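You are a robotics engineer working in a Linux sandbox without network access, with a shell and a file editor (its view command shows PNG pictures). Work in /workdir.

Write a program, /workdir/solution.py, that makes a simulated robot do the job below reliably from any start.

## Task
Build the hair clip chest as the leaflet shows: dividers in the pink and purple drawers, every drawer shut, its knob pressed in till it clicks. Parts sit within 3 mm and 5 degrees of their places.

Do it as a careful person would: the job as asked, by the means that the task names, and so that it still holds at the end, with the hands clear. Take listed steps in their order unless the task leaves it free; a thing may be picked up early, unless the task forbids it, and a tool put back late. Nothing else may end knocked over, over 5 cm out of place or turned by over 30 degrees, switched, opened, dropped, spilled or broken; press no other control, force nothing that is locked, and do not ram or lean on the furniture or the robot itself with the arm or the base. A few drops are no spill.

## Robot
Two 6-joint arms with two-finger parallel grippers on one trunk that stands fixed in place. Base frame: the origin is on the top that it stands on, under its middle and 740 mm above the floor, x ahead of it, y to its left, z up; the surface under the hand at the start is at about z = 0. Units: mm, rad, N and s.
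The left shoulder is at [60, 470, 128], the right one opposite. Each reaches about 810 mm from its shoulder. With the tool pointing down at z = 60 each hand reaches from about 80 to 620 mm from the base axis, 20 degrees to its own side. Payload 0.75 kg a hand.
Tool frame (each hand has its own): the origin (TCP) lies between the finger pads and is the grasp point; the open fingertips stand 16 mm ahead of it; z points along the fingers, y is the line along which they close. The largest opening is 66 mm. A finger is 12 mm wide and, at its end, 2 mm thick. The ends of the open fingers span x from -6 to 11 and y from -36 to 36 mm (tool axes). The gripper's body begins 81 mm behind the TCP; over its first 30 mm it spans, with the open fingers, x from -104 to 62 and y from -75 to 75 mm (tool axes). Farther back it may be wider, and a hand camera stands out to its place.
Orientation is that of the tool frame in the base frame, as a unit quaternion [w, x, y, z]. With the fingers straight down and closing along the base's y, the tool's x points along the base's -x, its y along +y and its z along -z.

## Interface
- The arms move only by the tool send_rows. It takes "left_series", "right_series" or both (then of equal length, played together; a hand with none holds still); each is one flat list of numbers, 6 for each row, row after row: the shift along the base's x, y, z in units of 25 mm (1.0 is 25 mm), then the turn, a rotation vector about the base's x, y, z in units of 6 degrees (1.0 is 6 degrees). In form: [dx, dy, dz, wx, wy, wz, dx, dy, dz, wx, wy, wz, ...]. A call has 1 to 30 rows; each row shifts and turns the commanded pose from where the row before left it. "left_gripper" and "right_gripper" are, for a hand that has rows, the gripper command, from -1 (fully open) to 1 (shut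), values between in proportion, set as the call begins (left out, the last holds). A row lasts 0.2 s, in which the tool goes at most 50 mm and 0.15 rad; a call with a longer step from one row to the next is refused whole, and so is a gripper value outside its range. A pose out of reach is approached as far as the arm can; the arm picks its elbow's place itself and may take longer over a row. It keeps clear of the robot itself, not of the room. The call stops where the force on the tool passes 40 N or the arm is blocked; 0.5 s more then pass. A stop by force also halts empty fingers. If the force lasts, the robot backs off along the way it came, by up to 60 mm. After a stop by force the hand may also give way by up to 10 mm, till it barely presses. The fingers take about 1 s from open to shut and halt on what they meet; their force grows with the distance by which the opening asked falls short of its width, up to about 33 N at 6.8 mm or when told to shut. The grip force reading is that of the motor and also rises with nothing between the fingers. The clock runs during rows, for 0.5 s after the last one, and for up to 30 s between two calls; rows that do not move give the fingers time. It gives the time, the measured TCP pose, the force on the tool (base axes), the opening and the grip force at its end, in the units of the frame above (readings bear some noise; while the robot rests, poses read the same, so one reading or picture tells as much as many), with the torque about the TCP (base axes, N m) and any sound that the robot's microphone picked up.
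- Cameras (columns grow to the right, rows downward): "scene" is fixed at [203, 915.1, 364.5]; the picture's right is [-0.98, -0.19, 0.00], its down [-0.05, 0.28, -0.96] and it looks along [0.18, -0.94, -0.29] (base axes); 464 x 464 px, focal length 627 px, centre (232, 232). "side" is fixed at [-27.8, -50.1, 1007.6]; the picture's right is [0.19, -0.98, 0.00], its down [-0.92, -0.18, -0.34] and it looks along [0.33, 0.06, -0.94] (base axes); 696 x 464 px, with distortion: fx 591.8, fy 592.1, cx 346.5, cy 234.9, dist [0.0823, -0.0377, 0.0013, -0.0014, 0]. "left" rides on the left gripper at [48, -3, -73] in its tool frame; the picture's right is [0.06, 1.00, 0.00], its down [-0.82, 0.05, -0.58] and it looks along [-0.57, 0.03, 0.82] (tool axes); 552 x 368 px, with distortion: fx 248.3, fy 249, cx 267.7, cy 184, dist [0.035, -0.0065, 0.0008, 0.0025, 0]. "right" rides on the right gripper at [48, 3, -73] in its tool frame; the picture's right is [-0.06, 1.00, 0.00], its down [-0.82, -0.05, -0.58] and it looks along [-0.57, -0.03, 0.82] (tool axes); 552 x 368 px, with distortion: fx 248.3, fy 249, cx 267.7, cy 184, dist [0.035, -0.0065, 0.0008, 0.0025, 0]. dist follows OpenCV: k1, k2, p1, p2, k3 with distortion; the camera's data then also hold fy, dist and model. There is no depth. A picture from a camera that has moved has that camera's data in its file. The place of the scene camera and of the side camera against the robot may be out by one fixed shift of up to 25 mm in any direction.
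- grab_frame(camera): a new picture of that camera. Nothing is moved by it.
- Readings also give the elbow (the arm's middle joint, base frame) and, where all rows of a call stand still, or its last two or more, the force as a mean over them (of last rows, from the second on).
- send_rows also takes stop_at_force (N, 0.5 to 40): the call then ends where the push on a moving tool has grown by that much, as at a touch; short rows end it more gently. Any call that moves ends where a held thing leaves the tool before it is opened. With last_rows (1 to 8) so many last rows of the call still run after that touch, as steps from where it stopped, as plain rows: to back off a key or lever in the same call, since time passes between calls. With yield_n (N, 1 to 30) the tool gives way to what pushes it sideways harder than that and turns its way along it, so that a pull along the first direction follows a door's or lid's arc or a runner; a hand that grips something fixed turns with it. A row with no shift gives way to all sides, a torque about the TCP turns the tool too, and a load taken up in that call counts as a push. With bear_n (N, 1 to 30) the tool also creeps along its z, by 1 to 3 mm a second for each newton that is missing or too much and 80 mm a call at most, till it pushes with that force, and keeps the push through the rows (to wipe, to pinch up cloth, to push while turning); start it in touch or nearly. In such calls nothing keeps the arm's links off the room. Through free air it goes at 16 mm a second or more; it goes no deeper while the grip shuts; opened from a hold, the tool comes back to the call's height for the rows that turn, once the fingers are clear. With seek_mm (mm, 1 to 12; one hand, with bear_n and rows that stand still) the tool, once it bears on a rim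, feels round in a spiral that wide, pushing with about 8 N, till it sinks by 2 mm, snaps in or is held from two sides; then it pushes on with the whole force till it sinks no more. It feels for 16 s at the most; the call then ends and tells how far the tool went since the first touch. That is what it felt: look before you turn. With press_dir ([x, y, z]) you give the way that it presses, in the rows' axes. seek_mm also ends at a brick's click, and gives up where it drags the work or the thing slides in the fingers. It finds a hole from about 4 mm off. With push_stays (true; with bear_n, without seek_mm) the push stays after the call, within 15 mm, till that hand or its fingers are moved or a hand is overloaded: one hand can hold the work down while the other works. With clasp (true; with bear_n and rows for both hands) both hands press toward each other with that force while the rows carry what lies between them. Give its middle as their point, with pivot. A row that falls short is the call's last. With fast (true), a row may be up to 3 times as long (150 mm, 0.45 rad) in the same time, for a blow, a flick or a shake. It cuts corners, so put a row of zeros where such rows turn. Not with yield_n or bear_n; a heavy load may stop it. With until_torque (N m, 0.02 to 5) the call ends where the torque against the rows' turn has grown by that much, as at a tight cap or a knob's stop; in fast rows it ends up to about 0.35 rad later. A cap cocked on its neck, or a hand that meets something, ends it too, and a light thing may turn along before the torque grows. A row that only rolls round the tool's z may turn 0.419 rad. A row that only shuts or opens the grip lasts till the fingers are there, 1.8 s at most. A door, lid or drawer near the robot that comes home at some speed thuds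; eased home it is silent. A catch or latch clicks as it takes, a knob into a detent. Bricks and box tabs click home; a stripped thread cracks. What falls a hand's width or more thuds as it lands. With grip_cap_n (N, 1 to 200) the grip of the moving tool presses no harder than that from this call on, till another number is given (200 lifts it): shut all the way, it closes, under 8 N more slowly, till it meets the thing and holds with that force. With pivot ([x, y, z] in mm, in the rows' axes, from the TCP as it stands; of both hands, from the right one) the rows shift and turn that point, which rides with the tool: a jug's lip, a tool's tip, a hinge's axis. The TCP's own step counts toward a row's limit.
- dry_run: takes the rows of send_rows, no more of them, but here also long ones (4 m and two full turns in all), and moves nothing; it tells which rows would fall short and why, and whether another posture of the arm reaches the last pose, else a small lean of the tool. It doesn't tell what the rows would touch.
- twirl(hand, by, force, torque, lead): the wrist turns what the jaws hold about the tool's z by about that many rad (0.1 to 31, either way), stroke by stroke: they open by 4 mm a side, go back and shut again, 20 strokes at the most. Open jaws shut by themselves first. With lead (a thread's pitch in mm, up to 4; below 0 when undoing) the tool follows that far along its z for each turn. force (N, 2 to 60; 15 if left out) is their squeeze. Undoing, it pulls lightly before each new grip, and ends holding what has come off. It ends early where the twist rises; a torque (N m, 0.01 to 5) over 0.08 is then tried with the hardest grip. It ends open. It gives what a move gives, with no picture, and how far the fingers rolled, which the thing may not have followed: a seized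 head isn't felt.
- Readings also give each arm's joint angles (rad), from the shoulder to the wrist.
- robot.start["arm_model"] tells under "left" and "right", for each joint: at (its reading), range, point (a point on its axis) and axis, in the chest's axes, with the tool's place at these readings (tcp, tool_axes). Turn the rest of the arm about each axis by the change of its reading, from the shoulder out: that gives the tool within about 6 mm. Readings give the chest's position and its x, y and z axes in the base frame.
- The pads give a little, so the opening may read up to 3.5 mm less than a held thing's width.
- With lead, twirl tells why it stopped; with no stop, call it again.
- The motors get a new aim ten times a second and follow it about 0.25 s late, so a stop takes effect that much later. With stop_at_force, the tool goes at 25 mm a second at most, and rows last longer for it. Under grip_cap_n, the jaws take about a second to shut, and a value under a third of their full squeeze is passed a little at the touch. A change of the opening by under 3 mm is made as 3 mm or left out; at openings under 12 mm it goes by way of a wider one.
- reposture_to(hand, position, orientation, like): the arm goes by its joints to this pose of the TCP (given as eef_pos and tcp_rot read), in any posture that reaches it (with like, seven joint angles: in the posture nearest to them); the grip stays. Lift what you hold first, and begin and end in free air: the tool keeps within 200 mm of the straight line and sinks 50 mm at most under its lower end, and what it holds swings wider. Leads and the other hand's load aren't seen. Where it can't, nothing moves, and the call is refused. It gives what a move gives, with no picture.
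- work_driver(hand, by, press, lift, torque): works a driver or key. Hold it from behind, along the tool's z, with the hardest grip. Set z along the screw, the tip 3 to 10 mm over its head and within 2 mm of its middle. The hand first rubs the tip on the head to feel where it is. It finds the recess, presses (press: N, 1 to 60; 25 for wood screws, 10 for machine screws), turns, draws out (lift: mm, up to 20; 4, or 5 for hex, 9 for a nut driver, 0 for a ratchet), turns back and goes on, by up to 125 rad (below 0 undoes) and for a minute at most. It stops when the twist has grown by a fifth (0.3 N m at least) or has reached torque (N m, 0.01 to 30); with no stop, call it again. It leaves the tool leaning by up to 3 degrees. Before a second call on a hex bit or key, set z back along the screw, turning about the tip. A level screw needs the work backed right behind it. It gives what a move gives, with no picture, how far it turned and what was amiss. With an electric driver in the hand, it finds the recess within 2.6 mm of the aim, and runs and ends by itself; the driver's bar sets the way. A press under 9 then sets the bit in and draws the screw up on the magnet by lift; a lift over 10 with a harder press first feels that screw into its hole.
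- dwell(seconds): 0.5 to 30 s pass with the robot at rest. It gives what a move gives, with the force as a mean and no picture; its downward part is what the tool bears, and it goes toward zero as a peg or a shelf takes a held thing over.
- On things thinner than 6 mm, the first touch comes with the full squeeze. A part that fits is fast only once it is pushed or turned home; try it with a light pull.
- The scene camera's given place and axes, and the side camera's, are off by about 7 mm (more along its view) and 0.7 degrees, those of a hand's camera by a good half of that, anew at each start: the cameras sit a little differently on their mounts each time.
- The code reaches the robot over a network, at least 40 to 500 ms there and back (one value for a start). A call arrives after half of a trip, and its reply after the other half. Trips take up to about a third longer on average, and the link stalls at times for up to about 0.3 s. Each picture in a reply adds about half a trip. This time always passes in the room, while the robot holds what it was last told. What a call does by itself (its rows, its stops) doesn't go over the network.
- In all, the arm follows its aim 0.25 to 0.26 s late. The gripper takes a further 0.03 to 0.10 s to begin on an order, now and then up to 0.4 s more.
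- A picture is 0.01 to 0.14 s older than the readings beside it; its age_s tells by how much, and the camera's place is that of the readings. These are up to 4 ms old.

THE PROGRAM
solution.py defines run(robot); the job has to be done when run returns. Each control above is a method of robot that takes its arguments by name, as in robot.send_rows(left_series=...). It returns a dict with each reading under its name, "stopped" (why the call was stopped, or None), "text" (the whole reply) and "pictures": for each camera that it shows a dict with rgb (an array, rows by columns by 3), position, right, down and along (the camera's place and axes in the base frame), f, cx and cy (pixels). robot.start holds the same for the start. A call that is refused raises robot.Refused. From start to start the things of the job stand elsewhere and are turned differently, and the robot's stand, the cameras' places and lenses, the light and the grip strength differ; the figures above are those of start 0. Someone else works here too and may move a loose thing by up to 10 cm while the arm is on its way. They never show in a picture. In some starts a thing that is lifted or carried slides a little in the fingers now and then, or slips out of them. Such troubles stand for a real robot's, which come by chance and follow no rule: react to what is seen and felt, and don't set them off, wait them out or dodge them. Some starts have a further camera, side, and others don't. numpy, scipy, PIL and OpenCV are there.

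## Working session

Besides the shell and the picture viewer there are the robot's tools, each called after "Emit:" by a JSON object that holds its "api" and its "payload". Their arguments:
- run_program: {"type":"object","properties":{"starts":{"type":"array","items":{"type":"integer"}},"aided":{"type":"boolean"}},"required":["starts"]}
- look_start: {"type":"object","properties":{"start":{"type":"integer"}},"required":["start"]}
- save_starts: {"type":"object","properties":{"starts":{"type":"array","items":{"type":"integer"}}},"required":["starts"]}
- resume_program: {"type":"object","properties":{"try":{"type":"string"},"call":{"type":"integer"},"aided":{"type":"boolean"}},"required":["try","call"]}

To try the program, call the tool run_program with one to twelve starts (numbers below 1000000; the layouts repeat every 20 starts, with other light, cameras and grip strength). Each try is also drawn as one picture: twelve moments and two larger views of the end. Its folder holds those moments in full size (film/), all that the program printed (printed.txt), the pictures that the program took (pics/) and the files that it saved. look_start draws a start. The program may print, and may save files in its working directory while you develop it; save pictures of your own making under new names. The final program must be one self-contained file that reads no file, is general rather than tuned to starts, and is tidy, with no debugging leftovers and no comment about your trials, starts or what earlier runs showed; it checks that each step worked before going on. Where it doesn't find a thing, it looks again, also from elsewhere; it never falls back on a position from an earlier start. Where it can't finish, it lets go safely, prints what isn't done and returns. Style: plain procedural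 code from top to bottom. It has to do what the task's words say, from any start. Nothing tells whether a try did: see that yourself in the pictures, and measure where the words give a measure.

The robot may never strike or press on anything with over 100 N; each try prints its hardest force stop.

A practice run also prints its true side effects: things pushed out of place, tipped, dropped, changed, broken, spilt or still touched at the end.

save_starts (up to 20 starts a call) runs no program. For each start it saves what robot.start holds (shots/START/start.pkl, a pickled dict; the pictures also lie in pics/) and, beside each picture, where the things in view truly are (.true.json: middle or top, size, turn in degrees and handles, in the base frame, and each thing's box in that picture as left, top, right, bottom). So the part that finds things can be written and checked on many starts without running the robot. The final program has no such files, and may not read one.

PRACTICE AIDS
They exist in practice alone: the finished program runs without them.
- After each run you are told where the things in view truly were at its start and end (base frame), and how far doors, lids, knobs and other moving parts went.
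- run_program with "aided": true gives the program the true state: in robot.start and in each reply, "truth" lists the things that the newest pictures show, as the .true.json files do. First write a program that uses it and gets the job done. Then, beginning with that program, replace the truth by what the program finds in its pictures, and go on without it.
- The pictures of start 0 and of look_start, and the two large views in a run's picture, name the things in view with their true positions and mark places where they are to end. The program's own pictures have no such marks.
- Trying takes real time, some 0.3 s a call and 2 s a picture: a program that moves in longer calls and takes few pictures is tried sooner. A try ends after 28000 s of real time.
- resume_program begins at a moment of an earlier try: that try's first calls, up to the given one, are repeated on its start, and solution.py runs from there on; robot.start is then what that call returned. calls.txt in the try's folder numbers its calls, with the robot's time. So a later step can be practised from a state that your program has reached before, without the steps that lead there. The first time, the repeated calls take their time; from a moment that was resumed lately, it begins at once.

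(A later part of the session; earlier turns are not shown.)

```bash
cd /workdir && cat src/a_geo* src/b_arm*
```

```text
"""Builds the hair clip chest in the order of its leaflet.

Every part has a model of its edges. The hand cameras fit these models, and one Kalman filter
keeps the parts' poses together with the errors of the arms' joints and the cameras' mounts.
Units are mm, rad and N unless a name says degrees; poses are 4 x 4 matrices.
"""
import cv2
import numpy as np
from scipy.spatial.transform import Rotation

X, Y, Z = np.eye(3)
DOWN = np.diag([-1.0, 1.0, -1.0, 1.0])
PAD = np.array([3.0, 0.0, 12.0])


class Trouble(Exception):
    """A step did not work out."""


# ---------------------------------------------------------------- geometry

def pose(position=(0, 0, 0), turn=(0, 0, 0)):
    T = np.eye(4)
    T[:3, :3] = cv2.Rodrigues(np.array(turn, float))[0]
    T[:3, 3] = position
    return T


def shift(x=0.0, y=0.0, z=0.0):
    return pose((x, y, z))


def spin(axis, degrees):
    return pose(turn=axis * np.radians(degrees))


def inverse(T):
    out = np.eye(4)
    out[:3, :3] = T[:3, :3].T
    out[:3, 3] = -T[:3, :3].T @ T[:3, 3]
    return out


def carry(T, points):
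    return np.asarray(points, float) @ T[:3, :3].T + T[:3, 3]


def turn_of(T):
    return Rotation.from_matrix(T[:3, :3]).as_rotvec()


def nudge(T, step):
    """T after a small shift and turn in its own axes."""
    return T @ pose(step[:3], step[3:])


def step_to(A, B):
    """The shift and turn, in A's axes, that take A to B."""
    D = inverse(A) @ B
    return np.r_[D[:3, 3], turn_of(D)]


def adjoint(T):
    A = np.zeros((6, 6))
    A[:3, :3] = A[3:, 3:] = T[:3, :3]
    A[:3, 3:] = np.cross(T[:3, 3], T[:3, :3].T).T
    return A


def heading(T):
    return np.degrees(np.arctan2(T[1, 0], T[0, 0]))


def wrap(degrees):
    return (degrees + 180) % 360 - 180


def unit(v):
    return v / (np.linalg.norm(v, axis=-1, keepdims=True) + 1e-12)


def norm(v):
    return float(np.linalg.norm(v))


# ---------------------------------------------------------------- arms

JOINTS = [0, 1, 3, 4, 5, 6]
STIFFNESS = np.array([230.0, 280.0, 270.0, 48.0, 80.0, 10.0])
LOCAL_ERROR = 0.0013
arms = {}
sounds = []


def chain(hand, q):
    """The tool's pose, and the joints' axes and places, at the joint angles q."""
    arm = arms[hand]
    T = shift(z=arm["trunk"])
    axes, places = np.zeros((6, 3)), np.zeros((6, 3))
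    for j in range(6):
        axes[j] = T[:3, :3] @ arm["axes"][j]
        places[j] = carry(T, arm["places"][j])
        joint = pose(turn=arm["axes"][j] * (q[j] - arm["home"][j]))
        joint[:3, 3] = arm["places"][j] - joint[:3, :3] @ arm["places"][j]
        T = T @ joint
    return T @ arm["tool"], axes, places


def jacobian(hand, q):
    """The tool's pose, and how the joints shift and turn it in its own axes."""
    T, axes, places = chain(hand, q)
    return T, np.r_[(np.cross(axes, T[:3, 3] - places) @ T[:3, :3]).T, (axes @ T[:3, :3]).T]


def weight_torque(hand, q):
    """Roughly what the arm's own weight puts on each joint, in N m."""
    T, axes, p = chain(hand, q)
    masses = [(1, 0.79, (p[1] + 2 * p[2]) / 3), (2, 0.32, (p[2] + p[3]) / 2), (3, 0.41, (p[3] + p[4]) / 2),
              (4, 0.12, (p[4] + p[5]) / 2), (5, 0.7, carry(T, (-10, 0, -110)))]
    torque = np.zeros(6)
    for link, mass, middle in masses:
        torque[:link + 1] += mass * 0.00981 * (np.cross(middle - p, -Z) * axes).sum(1)[:link + 1]
    return torque


def local_share(hand, q):
    """How much of the joint error found at the last look still holds at q."""
    return 0.93 * np.exp(-norm(q - arms[hand]["looked"]) / 0.6)


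def joint_error(hand, q):
    arm = arms[hand]
    return arm["offset"] + arm["flex"] * weight_torque(hand, q) + arm["local"] * local_share(hand, q)


def true_joints(hand):
    return arms[hand]["q"] + joint_error(hand, arms[hand]["q"])


def tool(hand):
    """Where the tool truly is, as far as the filter knows."""
    return chain(hand, true_joints(hand))[0]


def solve(hand, goal, q=None):
    """Joint angles that put the tool at goal (near q if given), or None."""
    if q is None:
        reach = carry(goal, (0, 0, -200)) - arms[hand]["places"][0]
        sign = arms[hand]["axes"][0][2]
        q = np.array([np.arctan2(reach[1], reach[0]) * sign, 0.1, 1.5, 0.0, 1.4, 0.0])
        across = inverse(chain(hand, q)[0]) @ goal
        roll = np.arctan2(across[1, 0] - across[0, 1], across[0, 0] + across[1, 1])
        q[5] = roll * jacobian(hand, q)[1][5, 5]
    q = q.copy()
    for _ in range(40):
        T, J = jacobian(hand, q)
        step = np.linalg.lstsq(J, step_to(T, goal), rcond=1e-7)[0]
        q += step / max(1.0, np.abs(step).max() / 0.3)
        if np.abs(step).max() < 1e-5:
            q[5] = (q[5] + np.pi) % (2 * np.pi) - np.pi
            return q if norm(step_to(T, goal)) < 0.1 else None
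    return None


def read_pose(reply, hand):
    w, x, y, z = reply[hand + "_tcp_rot"]
    return pose(reply[hand + "_eef_pos"], Rotation.from_quat([x, y, z, w]).as_rotvec())


def take_readings(reply):
    """Joins the coarse joint readings and the finer pose reading of each arm."""
    for hand, arm in arms.items():
        q = np.array(reply[hand + "_joint angles"])[JOINTS]
        T, J = jacobian(hand, q)
        weight = 1 / np.array([0.13] * 3 + [0.0008] * 3)
        A = np.r_[J * weight[:, None], np.eye(6) / 0.0006]
        b = np.r_[step_to(T, read_pose(reply, hand)) * weight, np.zeros(6)]
        arm["q"] = q + np.linalg.lstsq(A, b, rcond=None)[0]
        arm["width"] = reply[hand + "_width"]
    sounds.extend(line for line in reply["text"].split("\n") if line.startswith("heard"))


def set_up_arms(start):
    for hand in ("left", "right"):
        model = start["arm_model"][hand]
        tip = pose(model["tcp"], turn_of(np.array(model["tool_axes"]).T))
        arms[hand] = dict(axes=unit(np.array(model["axis"])[JOINTS]), places=np.array(model["point"])[JOINTS],
                          home=np.array(model["at"])[JOINTS], limits=np.array(model["range"])[JOINTS],
                          tool=tip, trunk=round(start["chest position"][2]), offset=np.zeros(6), flex=np.zeros(6),
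                          local=np.zeros(6), looked=np.zeros(6), trim=np.zeros(6), way_out=[], leaning=None)
    take_readings(start)


def friction(hand, q):
    """The middle and the half width of the lead that the command needs to move each joint."""
    load = weight_torque(hand, q)[1]
    middle = np.array([0, -0.002 - 0.003 * load, -0.0055, 0, -0.001, 0]) + arms[hand]["trim"]
    return middle, np.array([0.0025, 0.0085 + 0.0015 * abs(load), 0.0075, 0.0025, 0.004, 0.0025])


def send_rows(robot, hand, series, **options):
    """One call. A stop or a row that falls short leaves the command in doubt, and is trouble."""
    reply = robot.send_rows(**{hand + "_series": series}, **options)
    take_readings(reply)
    if reply["stopped"] or "out of reach" in reply["text"]:
        arms[hand]["command"] = chain(hand, arms[hand]["q"])[0]
        raise Trouble(reply["stopped"] or "the arm fell short")
    return reply


def send(robot, hand, commands):
    """Sends joint commands as rows of tool steps. Returns the last reply."""
    arm = arms[hand]
    rows, last = [], arm["command"]
    for q in commands:
        T = chain(hand, q)[0]
        row = np.r_[(T[:3, 3] - last[:3, 3]) / 25, np.degrees(turn_of(T @ inverse(last))) / 6]
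        pieces = int(max(norm(row[:3]) / 1.9, norm(row[3:]) / 1.35)) + 1
        rows += [row / pieces] * pieces
        last = T
    arm["command"] = last
    for first in range(0, len(rows), 30):
        series = [float(v) for v in np.ravel(rows[first:first + 30])]
        reply = send_rows(robot, hand, series)
    return reply


def drive(robot, hand, path, origin=None):
    """Follows a path of joint readings, leading each joint by its friction, and relaxes at the end.

    In free air, what is missed at the end trims the next command. A path from a given origin may touch things.
    """
    arm = arms[hand]
    commands, last = [], arm["q"] if origin is None else origin
    for q in path:
        middle, half = friction(hand, q)
        sense = np.sign(q - last) * (np.abs(q - last) > 2e-4)
        last = np.where(sense != 0, q, last)
        commands.append(q + middle + sense * half)
    reply = send(robot, hand, commands + [commands[-1]] * 2 + [path[-1] + middle])
    if origin is None:
        log('    fr d', hand, *np.r_[path[-1], sense, (path[-1] - arm["q"]) * 1000, arm["trim"] * 1000].round(2))
        arm["trim"] += 0.6 * np.clip(path[-1] - arm["q"], -0.01, 0.01) * (sense != 0)
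    return reply


def inch(robot, hand, miss):
    """Makes up a small miss (tool axes) with waist, elbow and wrist. The command only shifts, which it does exactly."""
    arm = arms[hand]
    q, J = arm["q"], jacobian(hand, arm["q"])[1]
    moved, idle = [0, 2, 4], [1, 3, 5]
    step = np.zeros(6)
    step[moved] = np.linalg.solve(J[:3, moved].T @ J[:3, moved] + 900 * np.eye(3), J[:3, moved].T @ miss)
    sense = np.sign(step) * (np.abs(step) * np.linalg.norm(J[:3], axis=0) > 0.15)
    middle, half = friction(hand, q)
    now = solve(hand, arm["command"], q)
    commands = []
    for lead in (sense * half, sense * half, 0):
        change = q + step + middle + lead - now
        change[idle] = -np.linalg.solve(J[3:, idle].T @ J[3:, idle] + 0.01 * np.eye(3), J[3:, idle].T @ J[3:, moved] @ change[moved])
        commands.append(now + change)
    send(robot, hand, commands)
    log('    fr i', hand, *np.r_[q, sense, (q + step - arm["q"]) * 1000, arm["trim"] * 1000].round(2))
    arm["trim"] += 0.8 * np.clip(q + step - arm["q"], -0.006, 0.006) * (sense != 0)


def readings_for(hand, q):
    """What the joints read when they truly stand at q."""
    return q - joint_error(hand, q - arms[hand]["offset"])


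def line(hand, q, goals, pace):
    """True joint angles along straight lines from q through the goals, at most pace mm apart."""
    path = []
    for goal in goals:
        T = chain(hand, q)[0]
        turn = step_to(T, goal)[3:]
        count = int(max(norm(goal[:3, 3] - T[:3, 3]), norm(turn) * 250) / pace) + 1
        for f in np.arange(1, count + 1) / count:
            between = T @ pose(turn=turn * f)
            between[:3, 3] += (goal[:3, 3] - T[:3, 3]) * f
            q = solve(hand, between, q)
            if q is None:
                raise Trouble("a pose on the way is out of reach")
            path.append(q)
    return path


def move(robot, hand, *goals, pace=20.0):
    return drive(robot, hand, [readings_for(hand, q) for q in line(hand, true_joints(hand), goals, pace)])


def press(robot, hand, *goals, pace=2.0):
    """Aims at the goals in turn, from the first on. The soft joints give about 1 mm for each N."""
    q = solve(hand, goals[0], true_joints(hand))
    if q is None:
        raise Trouble("a pose is out of reach")
    return drive(robot, hand, [readings_for(hand, p) for p in line(hand, q, goals[1:], pace)], readings_for(hand, q))


def bear(robot, hand, q, start, end):
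    """With the tool resting on something at the readings q, changes its push (N, base axes) from start to end."""
    T, J = jacobian(hand, q)
    middle, half = friction(hand, q)
    forces = np.linspace(start, end, int(norm(end - start) / 2.5) + 2)[1:]
    leads = np.r_[forces, forces[-1:]] @ T[:3, :3] @ J[:3] / 1000 / STIFFNESS
    return send(robot, hand, q + middle + leads + np.clip(leads / 2, -half, half))


def wipe(robot, hand, step, force):
    """Shifts the tool by a small step while it pushes with the force (both in base axes)."""
    q = arms[hand]["q"]
    T, J = jacobian(hand, q)
    middle, half = friction(hand, q)
    change = np.linalg.solve(J, np.r_[step @ T[:3, :3], 0, 0, 0])
    lead = force @ T[:3, :3] @ J[:3] / 1000 / STIFFNESS
    lead += middle + np.clip(half * change / 0.002 + lead / 2, -half, half)
    send(robot, hand, [q + lead + change * f for f in np.r_[np.linspace(0, 1, int(norm(step)) + 2), 1]])


def strain(hand, *poses):
    """How near the poses bring the arm to its limits: 0 when at ease, infinite when out of reach."""
    total, limits = 0.0, arms[hand]["limits"]
    for T in poses:
        q = solve(hand, T)
        if q is None:
            return np.inf
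        reading, elbow = readings_for(hand, q), chain(hand, q)[2][2]
        room = np.r_[reading - limits[:, 0], limits[:, 1] - reading, reading[2] - 0.45, reading[4] - 0.1, (elbow[1] + 505) / 100]
        if room.min() < 0.08:
            return np.inf
        total += (np.maximum(0, 1 - room / 0.45) ** 2).sum()
    return total


def settle(robot, hand, goal, within=0.5, point=(0, 0, 0)):
    """Brings a point of the tool to where the goal has it."""
    for _ in range(5):
        miss = carry(inverse(tool(hand)) @ goal, point) - point
        log('    settle', miss)
        if norm(miss) < within:
            break
        if norm(miss) > 2.5 or norm(step_to(tool(hand), goal)[3:]) > 0.012:
            move(robot, hand, goal)
        else:
            inch(robot, hand, miss)


def set_grip(robot, hand, width):
    """Asks for an opening in mm, 0 for the full squeeze, and waits for the fingers."""
    if abs(arms[hand]["width"] - width) > 2:
        rows = 1 + int(abs(arms[hand]["width"] - width) / 16)
        send_rows(robot, hand, [0.0] * 6 * rows, **{hand + "_gripper": 1 - width / 33})


def take_command(robot, hand):
    """Gives the arm its present pose outright, so that its command is known from then on."""
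    q = arms[hand]["q"]
    T = chain(hand, q + friction(hand, q)[0])[0]
    x, y, z, w = Rotation.from_matrix(T[:3, :3]).as_quat()
    take_readings(robot.reposture_to(hand=hand, position=T[:3, 3].tolist(), orientation=[w, x, y, z],
                                     like=np.insert(q, 2, 0.0).tolist()))
    arms[hand]["command"] = T
```

```bash
cd /workdir && cat src/c_model* src/d_vis*
```

```text
# ---------------------------------------------------------------- the parts' shapes
# A part's origin is the middle of its foot; x runs along its width and its front faces -y.

PLINTH, FLOOR, STOREY = 18.0, 4.3, 39.2
DRAWERS = ("purple", "green", "pink")
DRAWER_HEIGHT, RIB_HEIGHT, HOLE_HEIGHT = 34.0, 27.4, 17.0
DIVIDER_PLACE = shift(0, 3.05, 3.8)


def tier_boxes(z):
    top = z + STOREY
    return [(-68, 68, -50, 50, z, z + FLOOR), (-68, -60, -50, 50, z, top), (60, 68, -50, 50, z, top),
            (-68, 68, 44.8, 50, z, top), (-3, 3, -50, 50, z, top)]


DRAWER_BOXES = [(-28, 28, -47, 47, 0, 3), (-28, -25, -47, 47, 0, DRAWER_HEIGHT), (25, 28, -47, 47, 0, DRAWER_HEIGHT),
                (-28, 28, 44, 47, 0, DRAWER_HEIGHT), (-28, 28, -47, -41, 0, DRAWER_HEIGHT)]
DRAWER_BOXES += [(x, x + 5, y, y + 2.6, 0, RIB_HEIGHT) for x in (-26.8, 21.8) for y in (-1.65, 5.15)]
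KNOB_PROFILE = [(0.7, 0), (0.7, 1.3), (1.4, 2.05), (5.6, 2.05), (5.6, 4.8), (6.3, 4.8), (10.5, 3.3), (11.2, 3.3), (11.2, 6.7),
                (12, 7.5), (19.2, 7.5), (20.2, 6.7), (20.2, 0)]
BOXES = dict(base=tier_boxes(PLINTH) + [(-78, 78, -59, 59, 0, PLINTH)], tier=tier_boxes(0),
             top=[(-68, 68, -50, 50, 0, 10), (-33, 33, -6, 6, 26, 36)], divider=[(-24.5, 24.5, -1.5, 1.5, 0, 28)],
             purple=DRAWER_BOXES, green=DRAWER_BOXES, pink=DRAWER_BOXES, rack=[(-40, 40, -40, 40, -5, 7)],
             knob=[(-a, a, -b, b, 12, 19) for a, b in ((7.1, 2.4), (5.3, 5.3), (2.4, 7.1))]
             + [(-3.1, 3.1, -3.1, 3.1, 6, 6.5), (-2.5, 2.5, -2.5, 2.5, 6, 20), (-1, 1, -1, 1, 0, 6)])
COLOUR = dict(base="wood", tier="wood", top="wood", divider="white", purple="purple", green="green", pink="pink",
              knob="brass", rack=None)
COUNTS = dict(base=1, tier=2, top=1, purple=2, green=2, pink=2, divider=4, knob=6)
# How each kind may rest: on the table, on a tray, in a rack, or lying.
RESTS = dict(base=[shift()], tier=[shift(z=4)], top=[shift(z=4)], purple=[shift(z=4)], green=[shift(z=4)], pink=[shift(z=4)],
             divider=[shift(z=5)], knob=[shift(z=6), shift(z=11) @ spin(Y, -90)])
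LIKE_SIDES = dict(top=[shift(), spin(Z, 180)], divider=[shift(), spin(Z, 180)], knob=[spin(Z, a) for a in range(0, 360, 30)])
shapes = {}


def inside(boxes, points):
    return ((points[:, None] > boxes[:, 0::2]) & (points[:, None] < boxes[:, 1::2])).all(2).any(1)


def hidden(boxes, eye, points):
    """Which points a box hides from the eye."""
    d = points - eye + 1e-9
    low, high = (boxes[:, 0::2] + 0.15 - eye) / d[:, None], (boxes[:, 1::2] - 0.15 - eye) / d[:, None]
    enter, leave = np.minimum(low, high).max(2), np.maximum(low, high).min(2)
    return ((enter < leave) & (enter < 1) & (leave > 0)).any(1)


def box_edges(boxes, spacing):
    """Samples of the outer edges: point, the normals of the two faces, the length that each stands for."""
    rows = []
    for box in boxes:
        for a in range(3):
            b, c = (a + 1) % 3, (a + 2) % 3
            length = box[2 * a + 1] - box[2 * a]
            count = max(1, int(round(length / spacing)))
            for i, j in ((0, 0), (0, 1), (1, 0), (1, 1)):
                for k in range(count):
                    point = np.zeros(3)
                    point[[a, b, c]] = box[2 * a] + (k + 0.5) * length / count, box[2 * b + i], box[2 * c + j]
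                    rows.append(np.r_[point, np.eye(3)[b] * (2 * i - 1), np.eye(3)[c] * (2 * j - 1), length / count])
    E = np.array(rows)
    p, m, n = E[:, :3], 0.2 * E[:, 3:6], 0.2 * E[:, 6:9]
    return np.unique(E[~(inside(boxes, p + m - n) | inside(boxes, p - m + n) | inside(boxes, p + m + n))].round(4), axis=0)


def round_edges(profile):
    """The like for a turned part: its rims, and the lines between narrow facets along it."""
    rows = []
    profile = np.array(profile, float)
    runs = unit(np.diff(profile, axis=0))
    for angle in np.arange(36) * 10.0:
        here, before, after = (spin(Z, angle + d)[:3, :3] for d in (0, -5, 5))
        normals = [np.array([dz, 0, -dr]) for dz, dr in runs]
        for k, ((z0, r0), (z1, r1)) in enumerate(zip(profile[:-1], profile[1:])):
            if k and runs[k - 1, 0] * runs[k, 1] < runs[k - 1, 1] * runs[k, 0] and (r0 > 4 or angle % 30 == 0):
                rows.append(np.r_[here @ (r0, 0, z0), here @ normals[k - 1], here @ normals[k], r0 / (5.7 if r0 > 4 else 1.9)])
            for f in (np.arange(int(z1 - z0)) + 0.5) / max(int(z1 - z0), 1):
                rows.append(np.r_[here @ (r0 + f * (r1 - r0), 0, z0 + f * (z1 - z0)), before @ normals[k], after @ normals[k], 1])
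    return np.array(rows)


def shape(kind):
    """A kind's boxes, edge samples (with a number for the line that each lies on) and bounds."""
    if kind not in shapes:
        boxes = np.array(BOXES[kind], float)
        E = round_edges(KNOB_PROFILE) if kind == "knob" else box_edges(boxes, 1.5 if kind == "divider" else 3.0)
        if kind == "base":
            E = E[(np.abs(E[:, 0]) < 69) | (np.abs(E[:, 1]) < 50.5)]
        if kind == "top":
            E = E[E[:, 2] < 11]
        if kind in DRAWERS:
            faint = (np.abs(E[:, 0]) < 24.5) & (np.abs(E[:, 1]) < 9) & ((E[:, 1] > 7) | (E[:, 4] + E[:, 7] == 0))
            ring = [np.array([np.cos(a), 0, np.sin(a)]) for a in np.arange(12) * np.pi / 6]
            E = np.r_[E[~faint], [np.r_[2.6 * r + (0, -47, HOLE_HEIGHT), -Y, -r, 1.5] for r in ring]]
        lines = np.c_[E[:, 3:9].round(), (E[:, :3] * E[:, 3:6]).sum(1).round(), (E[:, :3] * E[:, 6:9]).sum(1).round()]
        E = np.c_[E, np.unique(lines + 0.0, axis=0, return_inverse=True)[1].ravel()]
        shapes[kind] = dict(boxes=boxes, edges=E, low=boxes[:, 0::2].min(0), high=boxes[:, 1::2].max(0))
    return shapes[kind]


# ---------------------------------------------------------------- pictures

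# The finger's outline in tool axes, with y counted outward from the middle of its pad.
FINGER_LINES = np.array([[(13.35, 14.8, -13.9), (7.57, 2.83, 14.3)], [(8.48, 0.14, 16.0), (-2.0, -0.16, 15.4)],
                         [(-2.9, 0.11, 14.6), (-21.26, 5.19, -36.1)]])
FINGER_HULLS = [[(8.5, 0, 16), (7.6, 2.8, 16), (-2.4, 0, 16), (19.7, 28, -45), (-30, 7.5, -60), (-30, 40, -60)],
                [(25.2, 5, -45), (25.2, 70, -45), (-30, 7.5, -60), (-30, 70, -60)]]
TABLE_CHROMA = np.array([0.32, 0.03])
LINE_ERROR = 0.1


def project(view, points):
    """Pixels of points given in the camera's axes."""
    z = np.maximum(points[..., 2], 1.0)
    x, y = points[..., 0] / z, points[..., 1] / z
    k1, k2, p1, p2, k3 = view["dist"]
    r = np.minimum(x * x + y * y, 3.0)
    g = 1 + r * (k1 + r * (k2 + r * k3))
    return np.stack([view["f"] * (x * g + 2 * p1 * x * y + p2 * (r + 2 * x * x)) + view["cx"] - 0.5,
                     view["fy"] * (y * g + p1 * (r + 2 * y * y) + 2 * p2 * x * y) + view["cy"] - 0.5], -1)


def rays(view, pixels):
    K = np.array([[view["f"], 0, view["cx"] - 0.5], [0, view["fy"], view["cy"] - 0.5], [0, 0, 1]])
    flat = cv2.undistortPoints(np.array(pixels, float).reshape(-1, 1, 2), K, np.array(view["dist"], float)).reshape(-1, 2)
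    return np.c_[flat, np.ones(len(flat))]


def pixel_jacobian(view, T, points):
    """Pixels of a part's points, and how they move with small steps of the part."""
    pixels = project(view, carry(T, points))
    steps = np.diag([1e-2] * 3 + [1e-4] * 3)
    return pixels, np.stack([(project(view, carry(nudge(T, s), points)) - pixels) / s.sum() for s in steps], -1)


def sample(image, pixels, how=cv2.INTER_LINEAR):
    grid = pixels.reshape(len(pixels), -1, 2).astype(np.float32)
    return cv2.remap(image, grid, None, how, borderMode=cv2.BORDER_REPLICATE).reshape(pixels.shape[:-1] + image.shape[2:])


def blur(image, sigma):
    return cv2.GaussianBlur(image.astype(np.float32), (0, 0), sigma)


def chroma(rgb):
    L = np.log(blur(rgb, 1.0) + 6)
    return np.dstack([L[..., 0] - L[..., 2], L[..., 1] - (L[..., 0] + L[..., 2]) / 2])


def balance_colours(hand, view):
    """Takes the table, the commonest bright and mildly warm colour, as the camera's reference."""
    c, light = chroma(view["rgb"]), blur(view["rgb"].mean(2), 1.0)
    table = (light > 0.6 * np.percentile(light, 90)) & (np.abs(c - TABLE_CHROMA) < (0.18, 0.1)).all(2)
    arms[hand]["cast"] = np.median(c[table], axis=0) - TABLE_CHROMA
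    arms[hand]["light"] = float(np.median(light[table]))


def colour_mask(view, colour):
    """How much each pixel looks like the colour, from 0 to 1."""
    if colour not in view:
        u, v = np.moveaxis(view["chroma"], 2, 0)
        light = blur(view["rgb"].mean(2), 0.7) / arms[view["hand"]]["light"]
        ridge = cv2.morphologyEx(light, cv2.MORPH_TOPHAT, np.ones((11, 11), np.uint8))
        margins = dict(ridge=[(0.3 - np.abs(u - 0.03)) / 0.06, (0.12 - np.abs(v)) / 0.05, (light - 0.72) / 0.15, (ridge - 0.25) / 0.15],
                       wood=[(u - 0.5) / 0.12, (v + 0.08) / 0.05, (0.2 * u + 0.05 - v) / 0.05],
                       brass=[(u - 0.62) / 0.12, (v - 0.2 * u + 0.02) / 0.03],
                       purple=[(-0.16 - v) / 0.08, (0.06 - u) / 0.1], pink=[(-0.13 - v) / 0.08, (u - 0.12) / 0.1],
                       green=[(v - 0.16) / 0.08, (0.25 - u) / 0.1],
                       white=[(0.2 - np.abs(u - 0.03)) / 0.06, (0.1 - np.abs(v)) / 0.05, (light - 0.66) / 0.12])[colour]
        view[colour] = (np.clip(0.5 + np.min(margins, axis=0), 0, 1) * view["free"]).astype(np.float32)
    return view[colour]


def finger_points(points, width):
    """Points of one finger's outline for both fingers, in tool axes."""
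    one = np.array(points, float) + (0, width / 2, 0)
    return one * (1, -1, 1), one


def make_view(hand, picture):
    arm = arms[hand]
    view = dict(picture, hand=hand, fy=picture.get("fy", picture["f"]), dist=picture.get("dist", [0.0] * 5))
    view["smooth"] = blur(view["rgb"], 0.7) * (110 / arm["light"])
    view["chroma"] = chroma(view["rgb"]) - arm["cast"]
    covered = np.zeros(view["rgb"].shape[:2], np.uint8)
    for hull in FINGER_HULLS:
        for points in finger_points(hull, arm["width"]):
            pixels = project(view, carry(inverse(arm["mount"]), points))
            cv2.fillConvexPoly(covered, cv2.convexHull(pixels.round().astype(np.int32)), 1)
    view["free"] = cv2.dilate(covered, np.ones((7, 7), np.uint8)) == 0
    return view


def in_view(view, points):
    """Which points (camera's axes) show in the picture, clear of the fingers."""
    pixels = project(view, points)
    height, width = view["free"].shape
    good = (points[..., 2] > 15) & (pixels > 3).all(-1) & (pixels < (width - 4, height - 4)).all(-1)
    at = np.where(good[..., None], pixels, 0).astype(int)
    return good & view["free"][at[..., 1], at[..., 0]]


def edge_offsets(image, pixels, normals, reach):
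    """Along each normal: the offsets tried, where the change peaks (finely), and the change there."""
    offsets = np.arange(-reach - 1, reach + 1.01, 0.5)
    line = pixels[:, None] + normals[:, None] * offsets[:, None]
    side = normals[:, None, ::-1] * (1, -1)
    profile = sum(sample(image, line + side * s, cv2.INTER_CUBIC) for s in (-1.2, 0, 1.2)) / 3
    change = np.linalg.norm(profile[:, 2:] - profile[:, :-2], axis=2)
    before, here, after = change[:, :-2], change[:, 1:-1], change[:, 2:]
    peaks = (here >= after) & (here > before)
    fine = offsets[2:-2] + 0.25 * peaks * (before - after) / np.minimum(before - 2 * here + after, -1e-6)
    return fine, here * peaks


def find_mount(hand, picture, reply):
    """Where the camera sits on the hand, from the outline of the open fingers. Returns its covariance."""
    arm = arms[hand]
    axes = np.array([picture["right"], picture["down"], picture["along"]]).T
    nominal = inverse(read_pose(reply, hand)) @ pose(picture["position"], turn_of(axes))
    arm["mount"] = nominal
    view = make_view(hand, picture)
    along = np.concatenate([[a + (b - a) * f for f in np.linspace(*span)]
                            for (a, b), span in zip(FINGER_LINES, ((0.03, 0.97, 20), (0.2, 0.8, 6), (0.03, 0.97, 20)))])
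    ahead = along + 0.3 * np.repeat(unit(FINGER_LINES[:, 1] - FINGER_LINES[:, 0]), (20, 6, 20), axis=0)
    points, further = np.vstack(finger_points(along, arm["width"])), np.vstack(finger_points(ahead, arm["width"]))
    seen = carry(inverse(nominal), points)
    tangents = unit(project(view, carry(inverse(nominal), further)) - project(view, seen))
    outward = tangents[:, ::-1] * (-1, 1) * np.sign(points[:, 1:2])
    light = np.log(blur(view["rgb"].max(2), 2.0) + 30)
    grid = np.stack(np.meshgrid(np.arange(-9, 10), np.arange(-9, 10), np.arange(-18, 19, 1.5)), -1).reshape(-1, 3)
    pixels = project(view, seen - grid[:, None])
    contrast = np.minimum(sample(light, pixels + 3 * outward) - sample(light, pixels - 3 * outward), 0.5).mean(1)
    mount = nudge(nominal, np.r_[grid[contrast.argmax()], 0, 0, 0])
    prior = np.diag(1 / np.array([5, 5, 7, 0.006, 0.006, 0.006]) ** 2)
    for reach in (5, 4, 3, 2, 2, 2):
        pixels, J = pixel_jacobian(view, np.eye(4), carry(inverse(mount), points))
        fine, change = edge_offsets(view["smooth"], pixels, outward, reach)
        dark = 1 / (sample(light, pixels[:, None] + outward[:, None] * (fine[..., None] - 2.5)) - 2.5) ** 4
        best = (change * dark).argmax(1)[:, None]
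        miss, strength = np.take_along_axis(fine, best, 1)[:, 0], np.take_along_axis(change, best, 1)[:, 0]
        A = -np.einsum("ni,nij->nj", outward, J)
        weight = np.minimum(strength / 20, 1) / (1 + (miss / (0.25 * reach)) ** 2)
        information = A.T @ (A * weight[:, None]) + prior
        mount = nudge(mount, np.linalg.solve(information, A.T @ (weight * miss) + prior @ step_to(mount, nominal)))
    arm["mount"] = mount
    return np.linalg.inv(information) + np.diag([0.3, 0.3, 0.6, 0.001, 0.001, 0.001]) ** 2


# ---------------------------------------------------------------- fitting a part to a picture

def skims_knob(eye, E):
    """Which edge samples of a knob lie on its silhouette: a ray just outside them misses the knob."""
    ray, normal = unit(E[:, :3] - eye), E[:, 3:6] + E[:, 6:9]
    outside = E[:, :3] + 0.3 * unit(normal - ray * (normal * ray).sum(1, keepdims=True))
    along = outside[:, None] + ray[:, None] * np.arange(-22, 22, 0.5)[:, None]
    return (np.hypot(along[..., 0], along[..., 1]) > np.interp(along[..., 2], *np.transpose(KNOB_PROFILE))).all(1)


def outline(view, kind, T, blockers):
    """The edge samples that show of a part at T in the camera's axes; blockers are other parts there.

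    A wooden face counts only where a strip of it, two pixels wide, shows along the edge.
    """
    eye, E, wooden = inverse(T)[:3, 3], shape(kind)["edges"], COLOUR[kind] == "wood"
    facing = np.stack([(unit(eye - E[:, :3]) * E[:, k:k + 3]).sum(1) for k in (3, 6)], 1)
    keep = facing.prod(1) < 0 if kind == "knob" else facing.max(1) > 0.05
    keep &= in_view(view, carry(T, E[:, :3]))
    keep[keep] = skims_knob(eye, E[keep]) if kind == "knob" else ~hidden(shape(kind)["boxes"], eye, E[keep, :3])
    for other, place in blockers:
        into, boxes = inverse(place) @ T, shape(other)["boxes"]
        p, m, n = E[keep, :3], E[keep, 3:6], E[keep, 6:9]
        gone = hidden(boxes, inverse(place)[:3, 3], carry(into, p))
        if COLOUR[other] == COLOUR[kind]:
            gone |= inside(boxes, carry(into, p + 1.6 * m - n)) | inside(boxes, carry(into, p + 1.6 * n - m))
        elif kind in DRAWERS:
            gone |= inside(boxes, carry(into, p + (0, 1.5, 4)))
        elif wooden and other in DRAWERS:
            gone |= inside(boxes, carry(into, p + (0, 3, 2))) & (np.maximum(m, n)[:, 2] > 0.5)
        keep[keep] = ~gone
    E, facing = E[keep], facing[keep]
    if wooden:
        width = 2 * np.linalg.norm(eye - E[:, :3], axis=1, keepdims=True) / view["f"] / facing.clip(0.05)
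        for k, (face, other_face) in enumerate(((E[:, 3:6], E[:, 6:9]), (E[:, 6:9], E[:, 3:6]))):
            strip = E[:, :3] - other_face * width[:, k:k + 1]
            shows = inside(shape(kind)["boxes"], strip - 0.3 * face)
            for other, place in blockers:
                shows &= ~hidden(shape(other)["boxes"], inverse(place)[:3, 3], carry(inverse(place) @ T, strip))
            facing[~shows, k] = np.minimum(facing[~shows, k], 0)
        E, facing = E[facing.max(1) > 0.05], facing[facing.max(1) > 0.05]
    onto_face = -np.where(facing[:, :1] > facing[:, 1:], E[:, 6:9], E[:, 3:6])
    pixels, J = pixel_jacobian(view, T, E[:, :3])
    tangents = project(view, carry(T, E[:, :3] + 0.1 * unit(np.cross(E[:, 3:6], E[:, 6:9])))) - pixels
    normals = unit(tangents[:, ::-1] * (-1, 1))
    normals *= np.where((np.einsum("nij,nj->ni", J[..., :3], onto_face) * normals).sum(1) > 0, -1, 1)[:, None]
    # A drawer is brighter on top than on its shaded inner faces; lit says on which side of the edge the top lies.
    inner = (kind in DRAWERS) & (np.abs(E[:, :2]) < (26, 45)).all(1) & (E[:, 5] + E[:, 8] > 0.5)
    lit = inner * np.where(onto_face[:, 2] < -0.5, -1, 1)
    return dict(points=E[:, :3], pixels=pixels, normals=normals, J=J, rim=facing.min(1) < 0, line=E[:, 10].astype(int), lit=lit,
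                size=np.minimum(np.linalg.norm(tangents, axis=1) * 10 * E[:, 9] / 6, 1),
                tinted=(E[:, 2] > PLINTH + 0.1) | (kind != "base"))


def edge_maps(view, sigma):
    """For each of eight directions, how near each pixel is to an edge across that direction."""
    if "edges" not in view:
        gx, gy = cv2.Sobel(view["smooth"], -1, 1, 0) / 8, cv2.Sobel(view["smooth"], -1, 0, 1) / 8
        xx, xy, yy = (gx * gx).sum(2), (gx * gy).sum(2), (gy * gy).sum(2)
        across = [np.sqrt(np.abs(xx * c * c + 2 * xy * c * s + yy * s * s))
                  for c, s in ((np.cos(a), np.sin(a)) for a in np.arange(8) * np.pi / 8)]
        view["edges"] = [np.where(view["free"], np.clip((across[k] - 1.3 * across[(k + 4) % 8] - 0.6) / 4, 0, 1), 0.15)
                         for k in range(8)]
    if ("edges", sigma) not in view:
        view["edges", sigma] = np.vstack([blur(image, sigma) for image in view["edges"]])
    return view["edges", sigma]


def search(view, kind, T, spread, blockers):
    """Narrows a wide guess (T, with covariance spread) down by rounds of random tries."""
    rng = np.random.default_rng(0)
    height, width = view["free"].shape
    tint = np.where(view["free"], colour_mask(view, COLOUR[kind]), 0.5)
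    for _ in range(9):
        edge = outline(view, kind, T, blockers)
        if len(edge["points"]) < 12:
            break
        pick = rng.permutation(len(edge["points"]))[:140]
        pixels, normals, J, rim, tinted, lit = (edge[key][pick] for key in ("pixels", "normals", "J", "rim", "tinted", "lit"))
        scatter = np.sqrt(np.einsum("nij,jk,nik->", J, spread, J) / len(J) / 2)
        if scatter < 0.8:
            break
        sigma = 1.0 if scatter < 3 else 2.0 if scatter < 8 else 4.0
        tries = rng.standard_normal((1500, 6)) @ np.linalg.cholesky(spread).T
        at = np.clip(pixels + np.einsum("nij,kj->kni", J, tries), 0, (width - 1, height - 1))
        layer = np.round(np.arctan2(normals[:, 1], normals[:, 0]) / np.pi * 8) % 8 * height
        score = sample(edge_maps(view, sigma), at + np.c_[0 * layer, layer]).mean(1) * (1 + sigma / 2)
        soft = blur(tint, sigma)
        score += (sample(soft, at - normals * sigma) * tinted).mean(1)
        score -= (sample(soft, at + normals * (1 + 1.5 * sigma)) * rim * tinted).mean(1) * 0.7
        if lit.any():
            grey = blur(view["smooth"].mean(2), sigma)
            score += (np.tanh((sample(grey, at - normals * sigma) - sample(grey, at + normals * sigma)) / 8) * lit).mean(1)
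        best = tries[np.argsort(-score)[:25]]
        T, spread = nudge(T, best[:8].mean(0)), np.cov(best.T) + 0.1 * spread
    return T


def refine(view, kind, T, guess, spread, blockers):
    """Draws the part's edges onto those of the picture. Returns the fit, or None if too little shows."""
    tint, prior = colour_mask(view, COLOUR[kind]), np.linalg.inv(spread)
    image, inset = (60 * np.minimum(view["chroma"][..., :1], 0.85), 3) if kind == "knob" else (view["smooth"], 1.5)
    for reach in (3, 2.5, 2, 1.5, 1.5):
        edge = outline(view, kind, T, blockers)
        pixels, normals = edge["pixels"], edge["normals"]
        if len(pixels) < 12:
            return None
        fine, change = edge_offsets(image, pixels, normals, reach)
        coloured = sample(tint, pixels[:, None] + normals[:, None] * (fine[..., None] - inset))
        coloured = np.where(edge["tinted"][:, None] & (kind != "divider"), np.minimum(1.0, 0.1 + 2 * coloured), 1.0)
        if kind == "knob":
            coloured *= 1 - sample(tint, pixels[:, None] + normals[:, None] * (fine[..., None] + 2.5))
        within, beyond = (sample(view["smooth"], pixels[:, None] + normals[:, None] * (fine[..., None] + s)).sum(2) for s in (-1, 1))
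        merit = np.clip(change / 8 - 0.2, 0, 1) * coloured * ((within - beyond) * edge["lit"][:, None] >= 0)
        best = (merit * np.exp(-0.5 * (fine / (0.7 * reach)) ** 2)).argmax(1)[:, None]
        miss, merit = np.take_along_axis(fine, best, 1)[:, 0], np.take_along_axis(merit, best, 1)[:, 0]
        A, step = np.einsum("ni,nij->nj", normals, edge["J"]), np.zeros(6)
        if kind == "knob":
            # Brass glints, so its colour gives the edge, and that lies a little off all round.
            share = 0.85 * merit / (merit.sum() + 1e-6)
            A, miss = 0.6 * (A - share @ A), 0.6 * (miss - share @ miss)
        for _ in range(4):
            weight = merit * edge["size"] / (1 + ((miss - A @ step) / (0.25 * reach)) ** 2) / np.where(edge["tinted"], 0.35, 1.5) ** 2
            step = np.linalg.solve(A.T @ (A * weight[:, None]) + prior, A.T @ (weight * miss) + prior @ step_to(T, guess))
        T, miss = nudge(T, step), miss - A @ step
    matched = np.minimum(4 * merit, 1) * np.exp(-0.5 * (miss / 0.6) ** 2) * edge["size"]
    weight /= 1 + np.bincount(edge["line"], weight)[edge["line"]] * (A[:, :3] ** 2).sum(1) * LINE_ERROR ** 2
    U, strength, V = np.linalg.svd(A * np.sqrt(weight)[:, None], full_matrices=False)
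    return dict(kind=kind, pose=T, rows=strength[:, None] * V, miss=U.T @ (np.sqrt(weight) * miss), support=matched.sum(),
                quality=matched.sum() / edge["size"].sum(), pixels=pixels, matched=matched / edge["size"])


def fit_part(view, kind, guess, spread, blockers):
    return refine(view, kind, search(view, kind, guess, spread, blockers), guess, spread, blockers)
```

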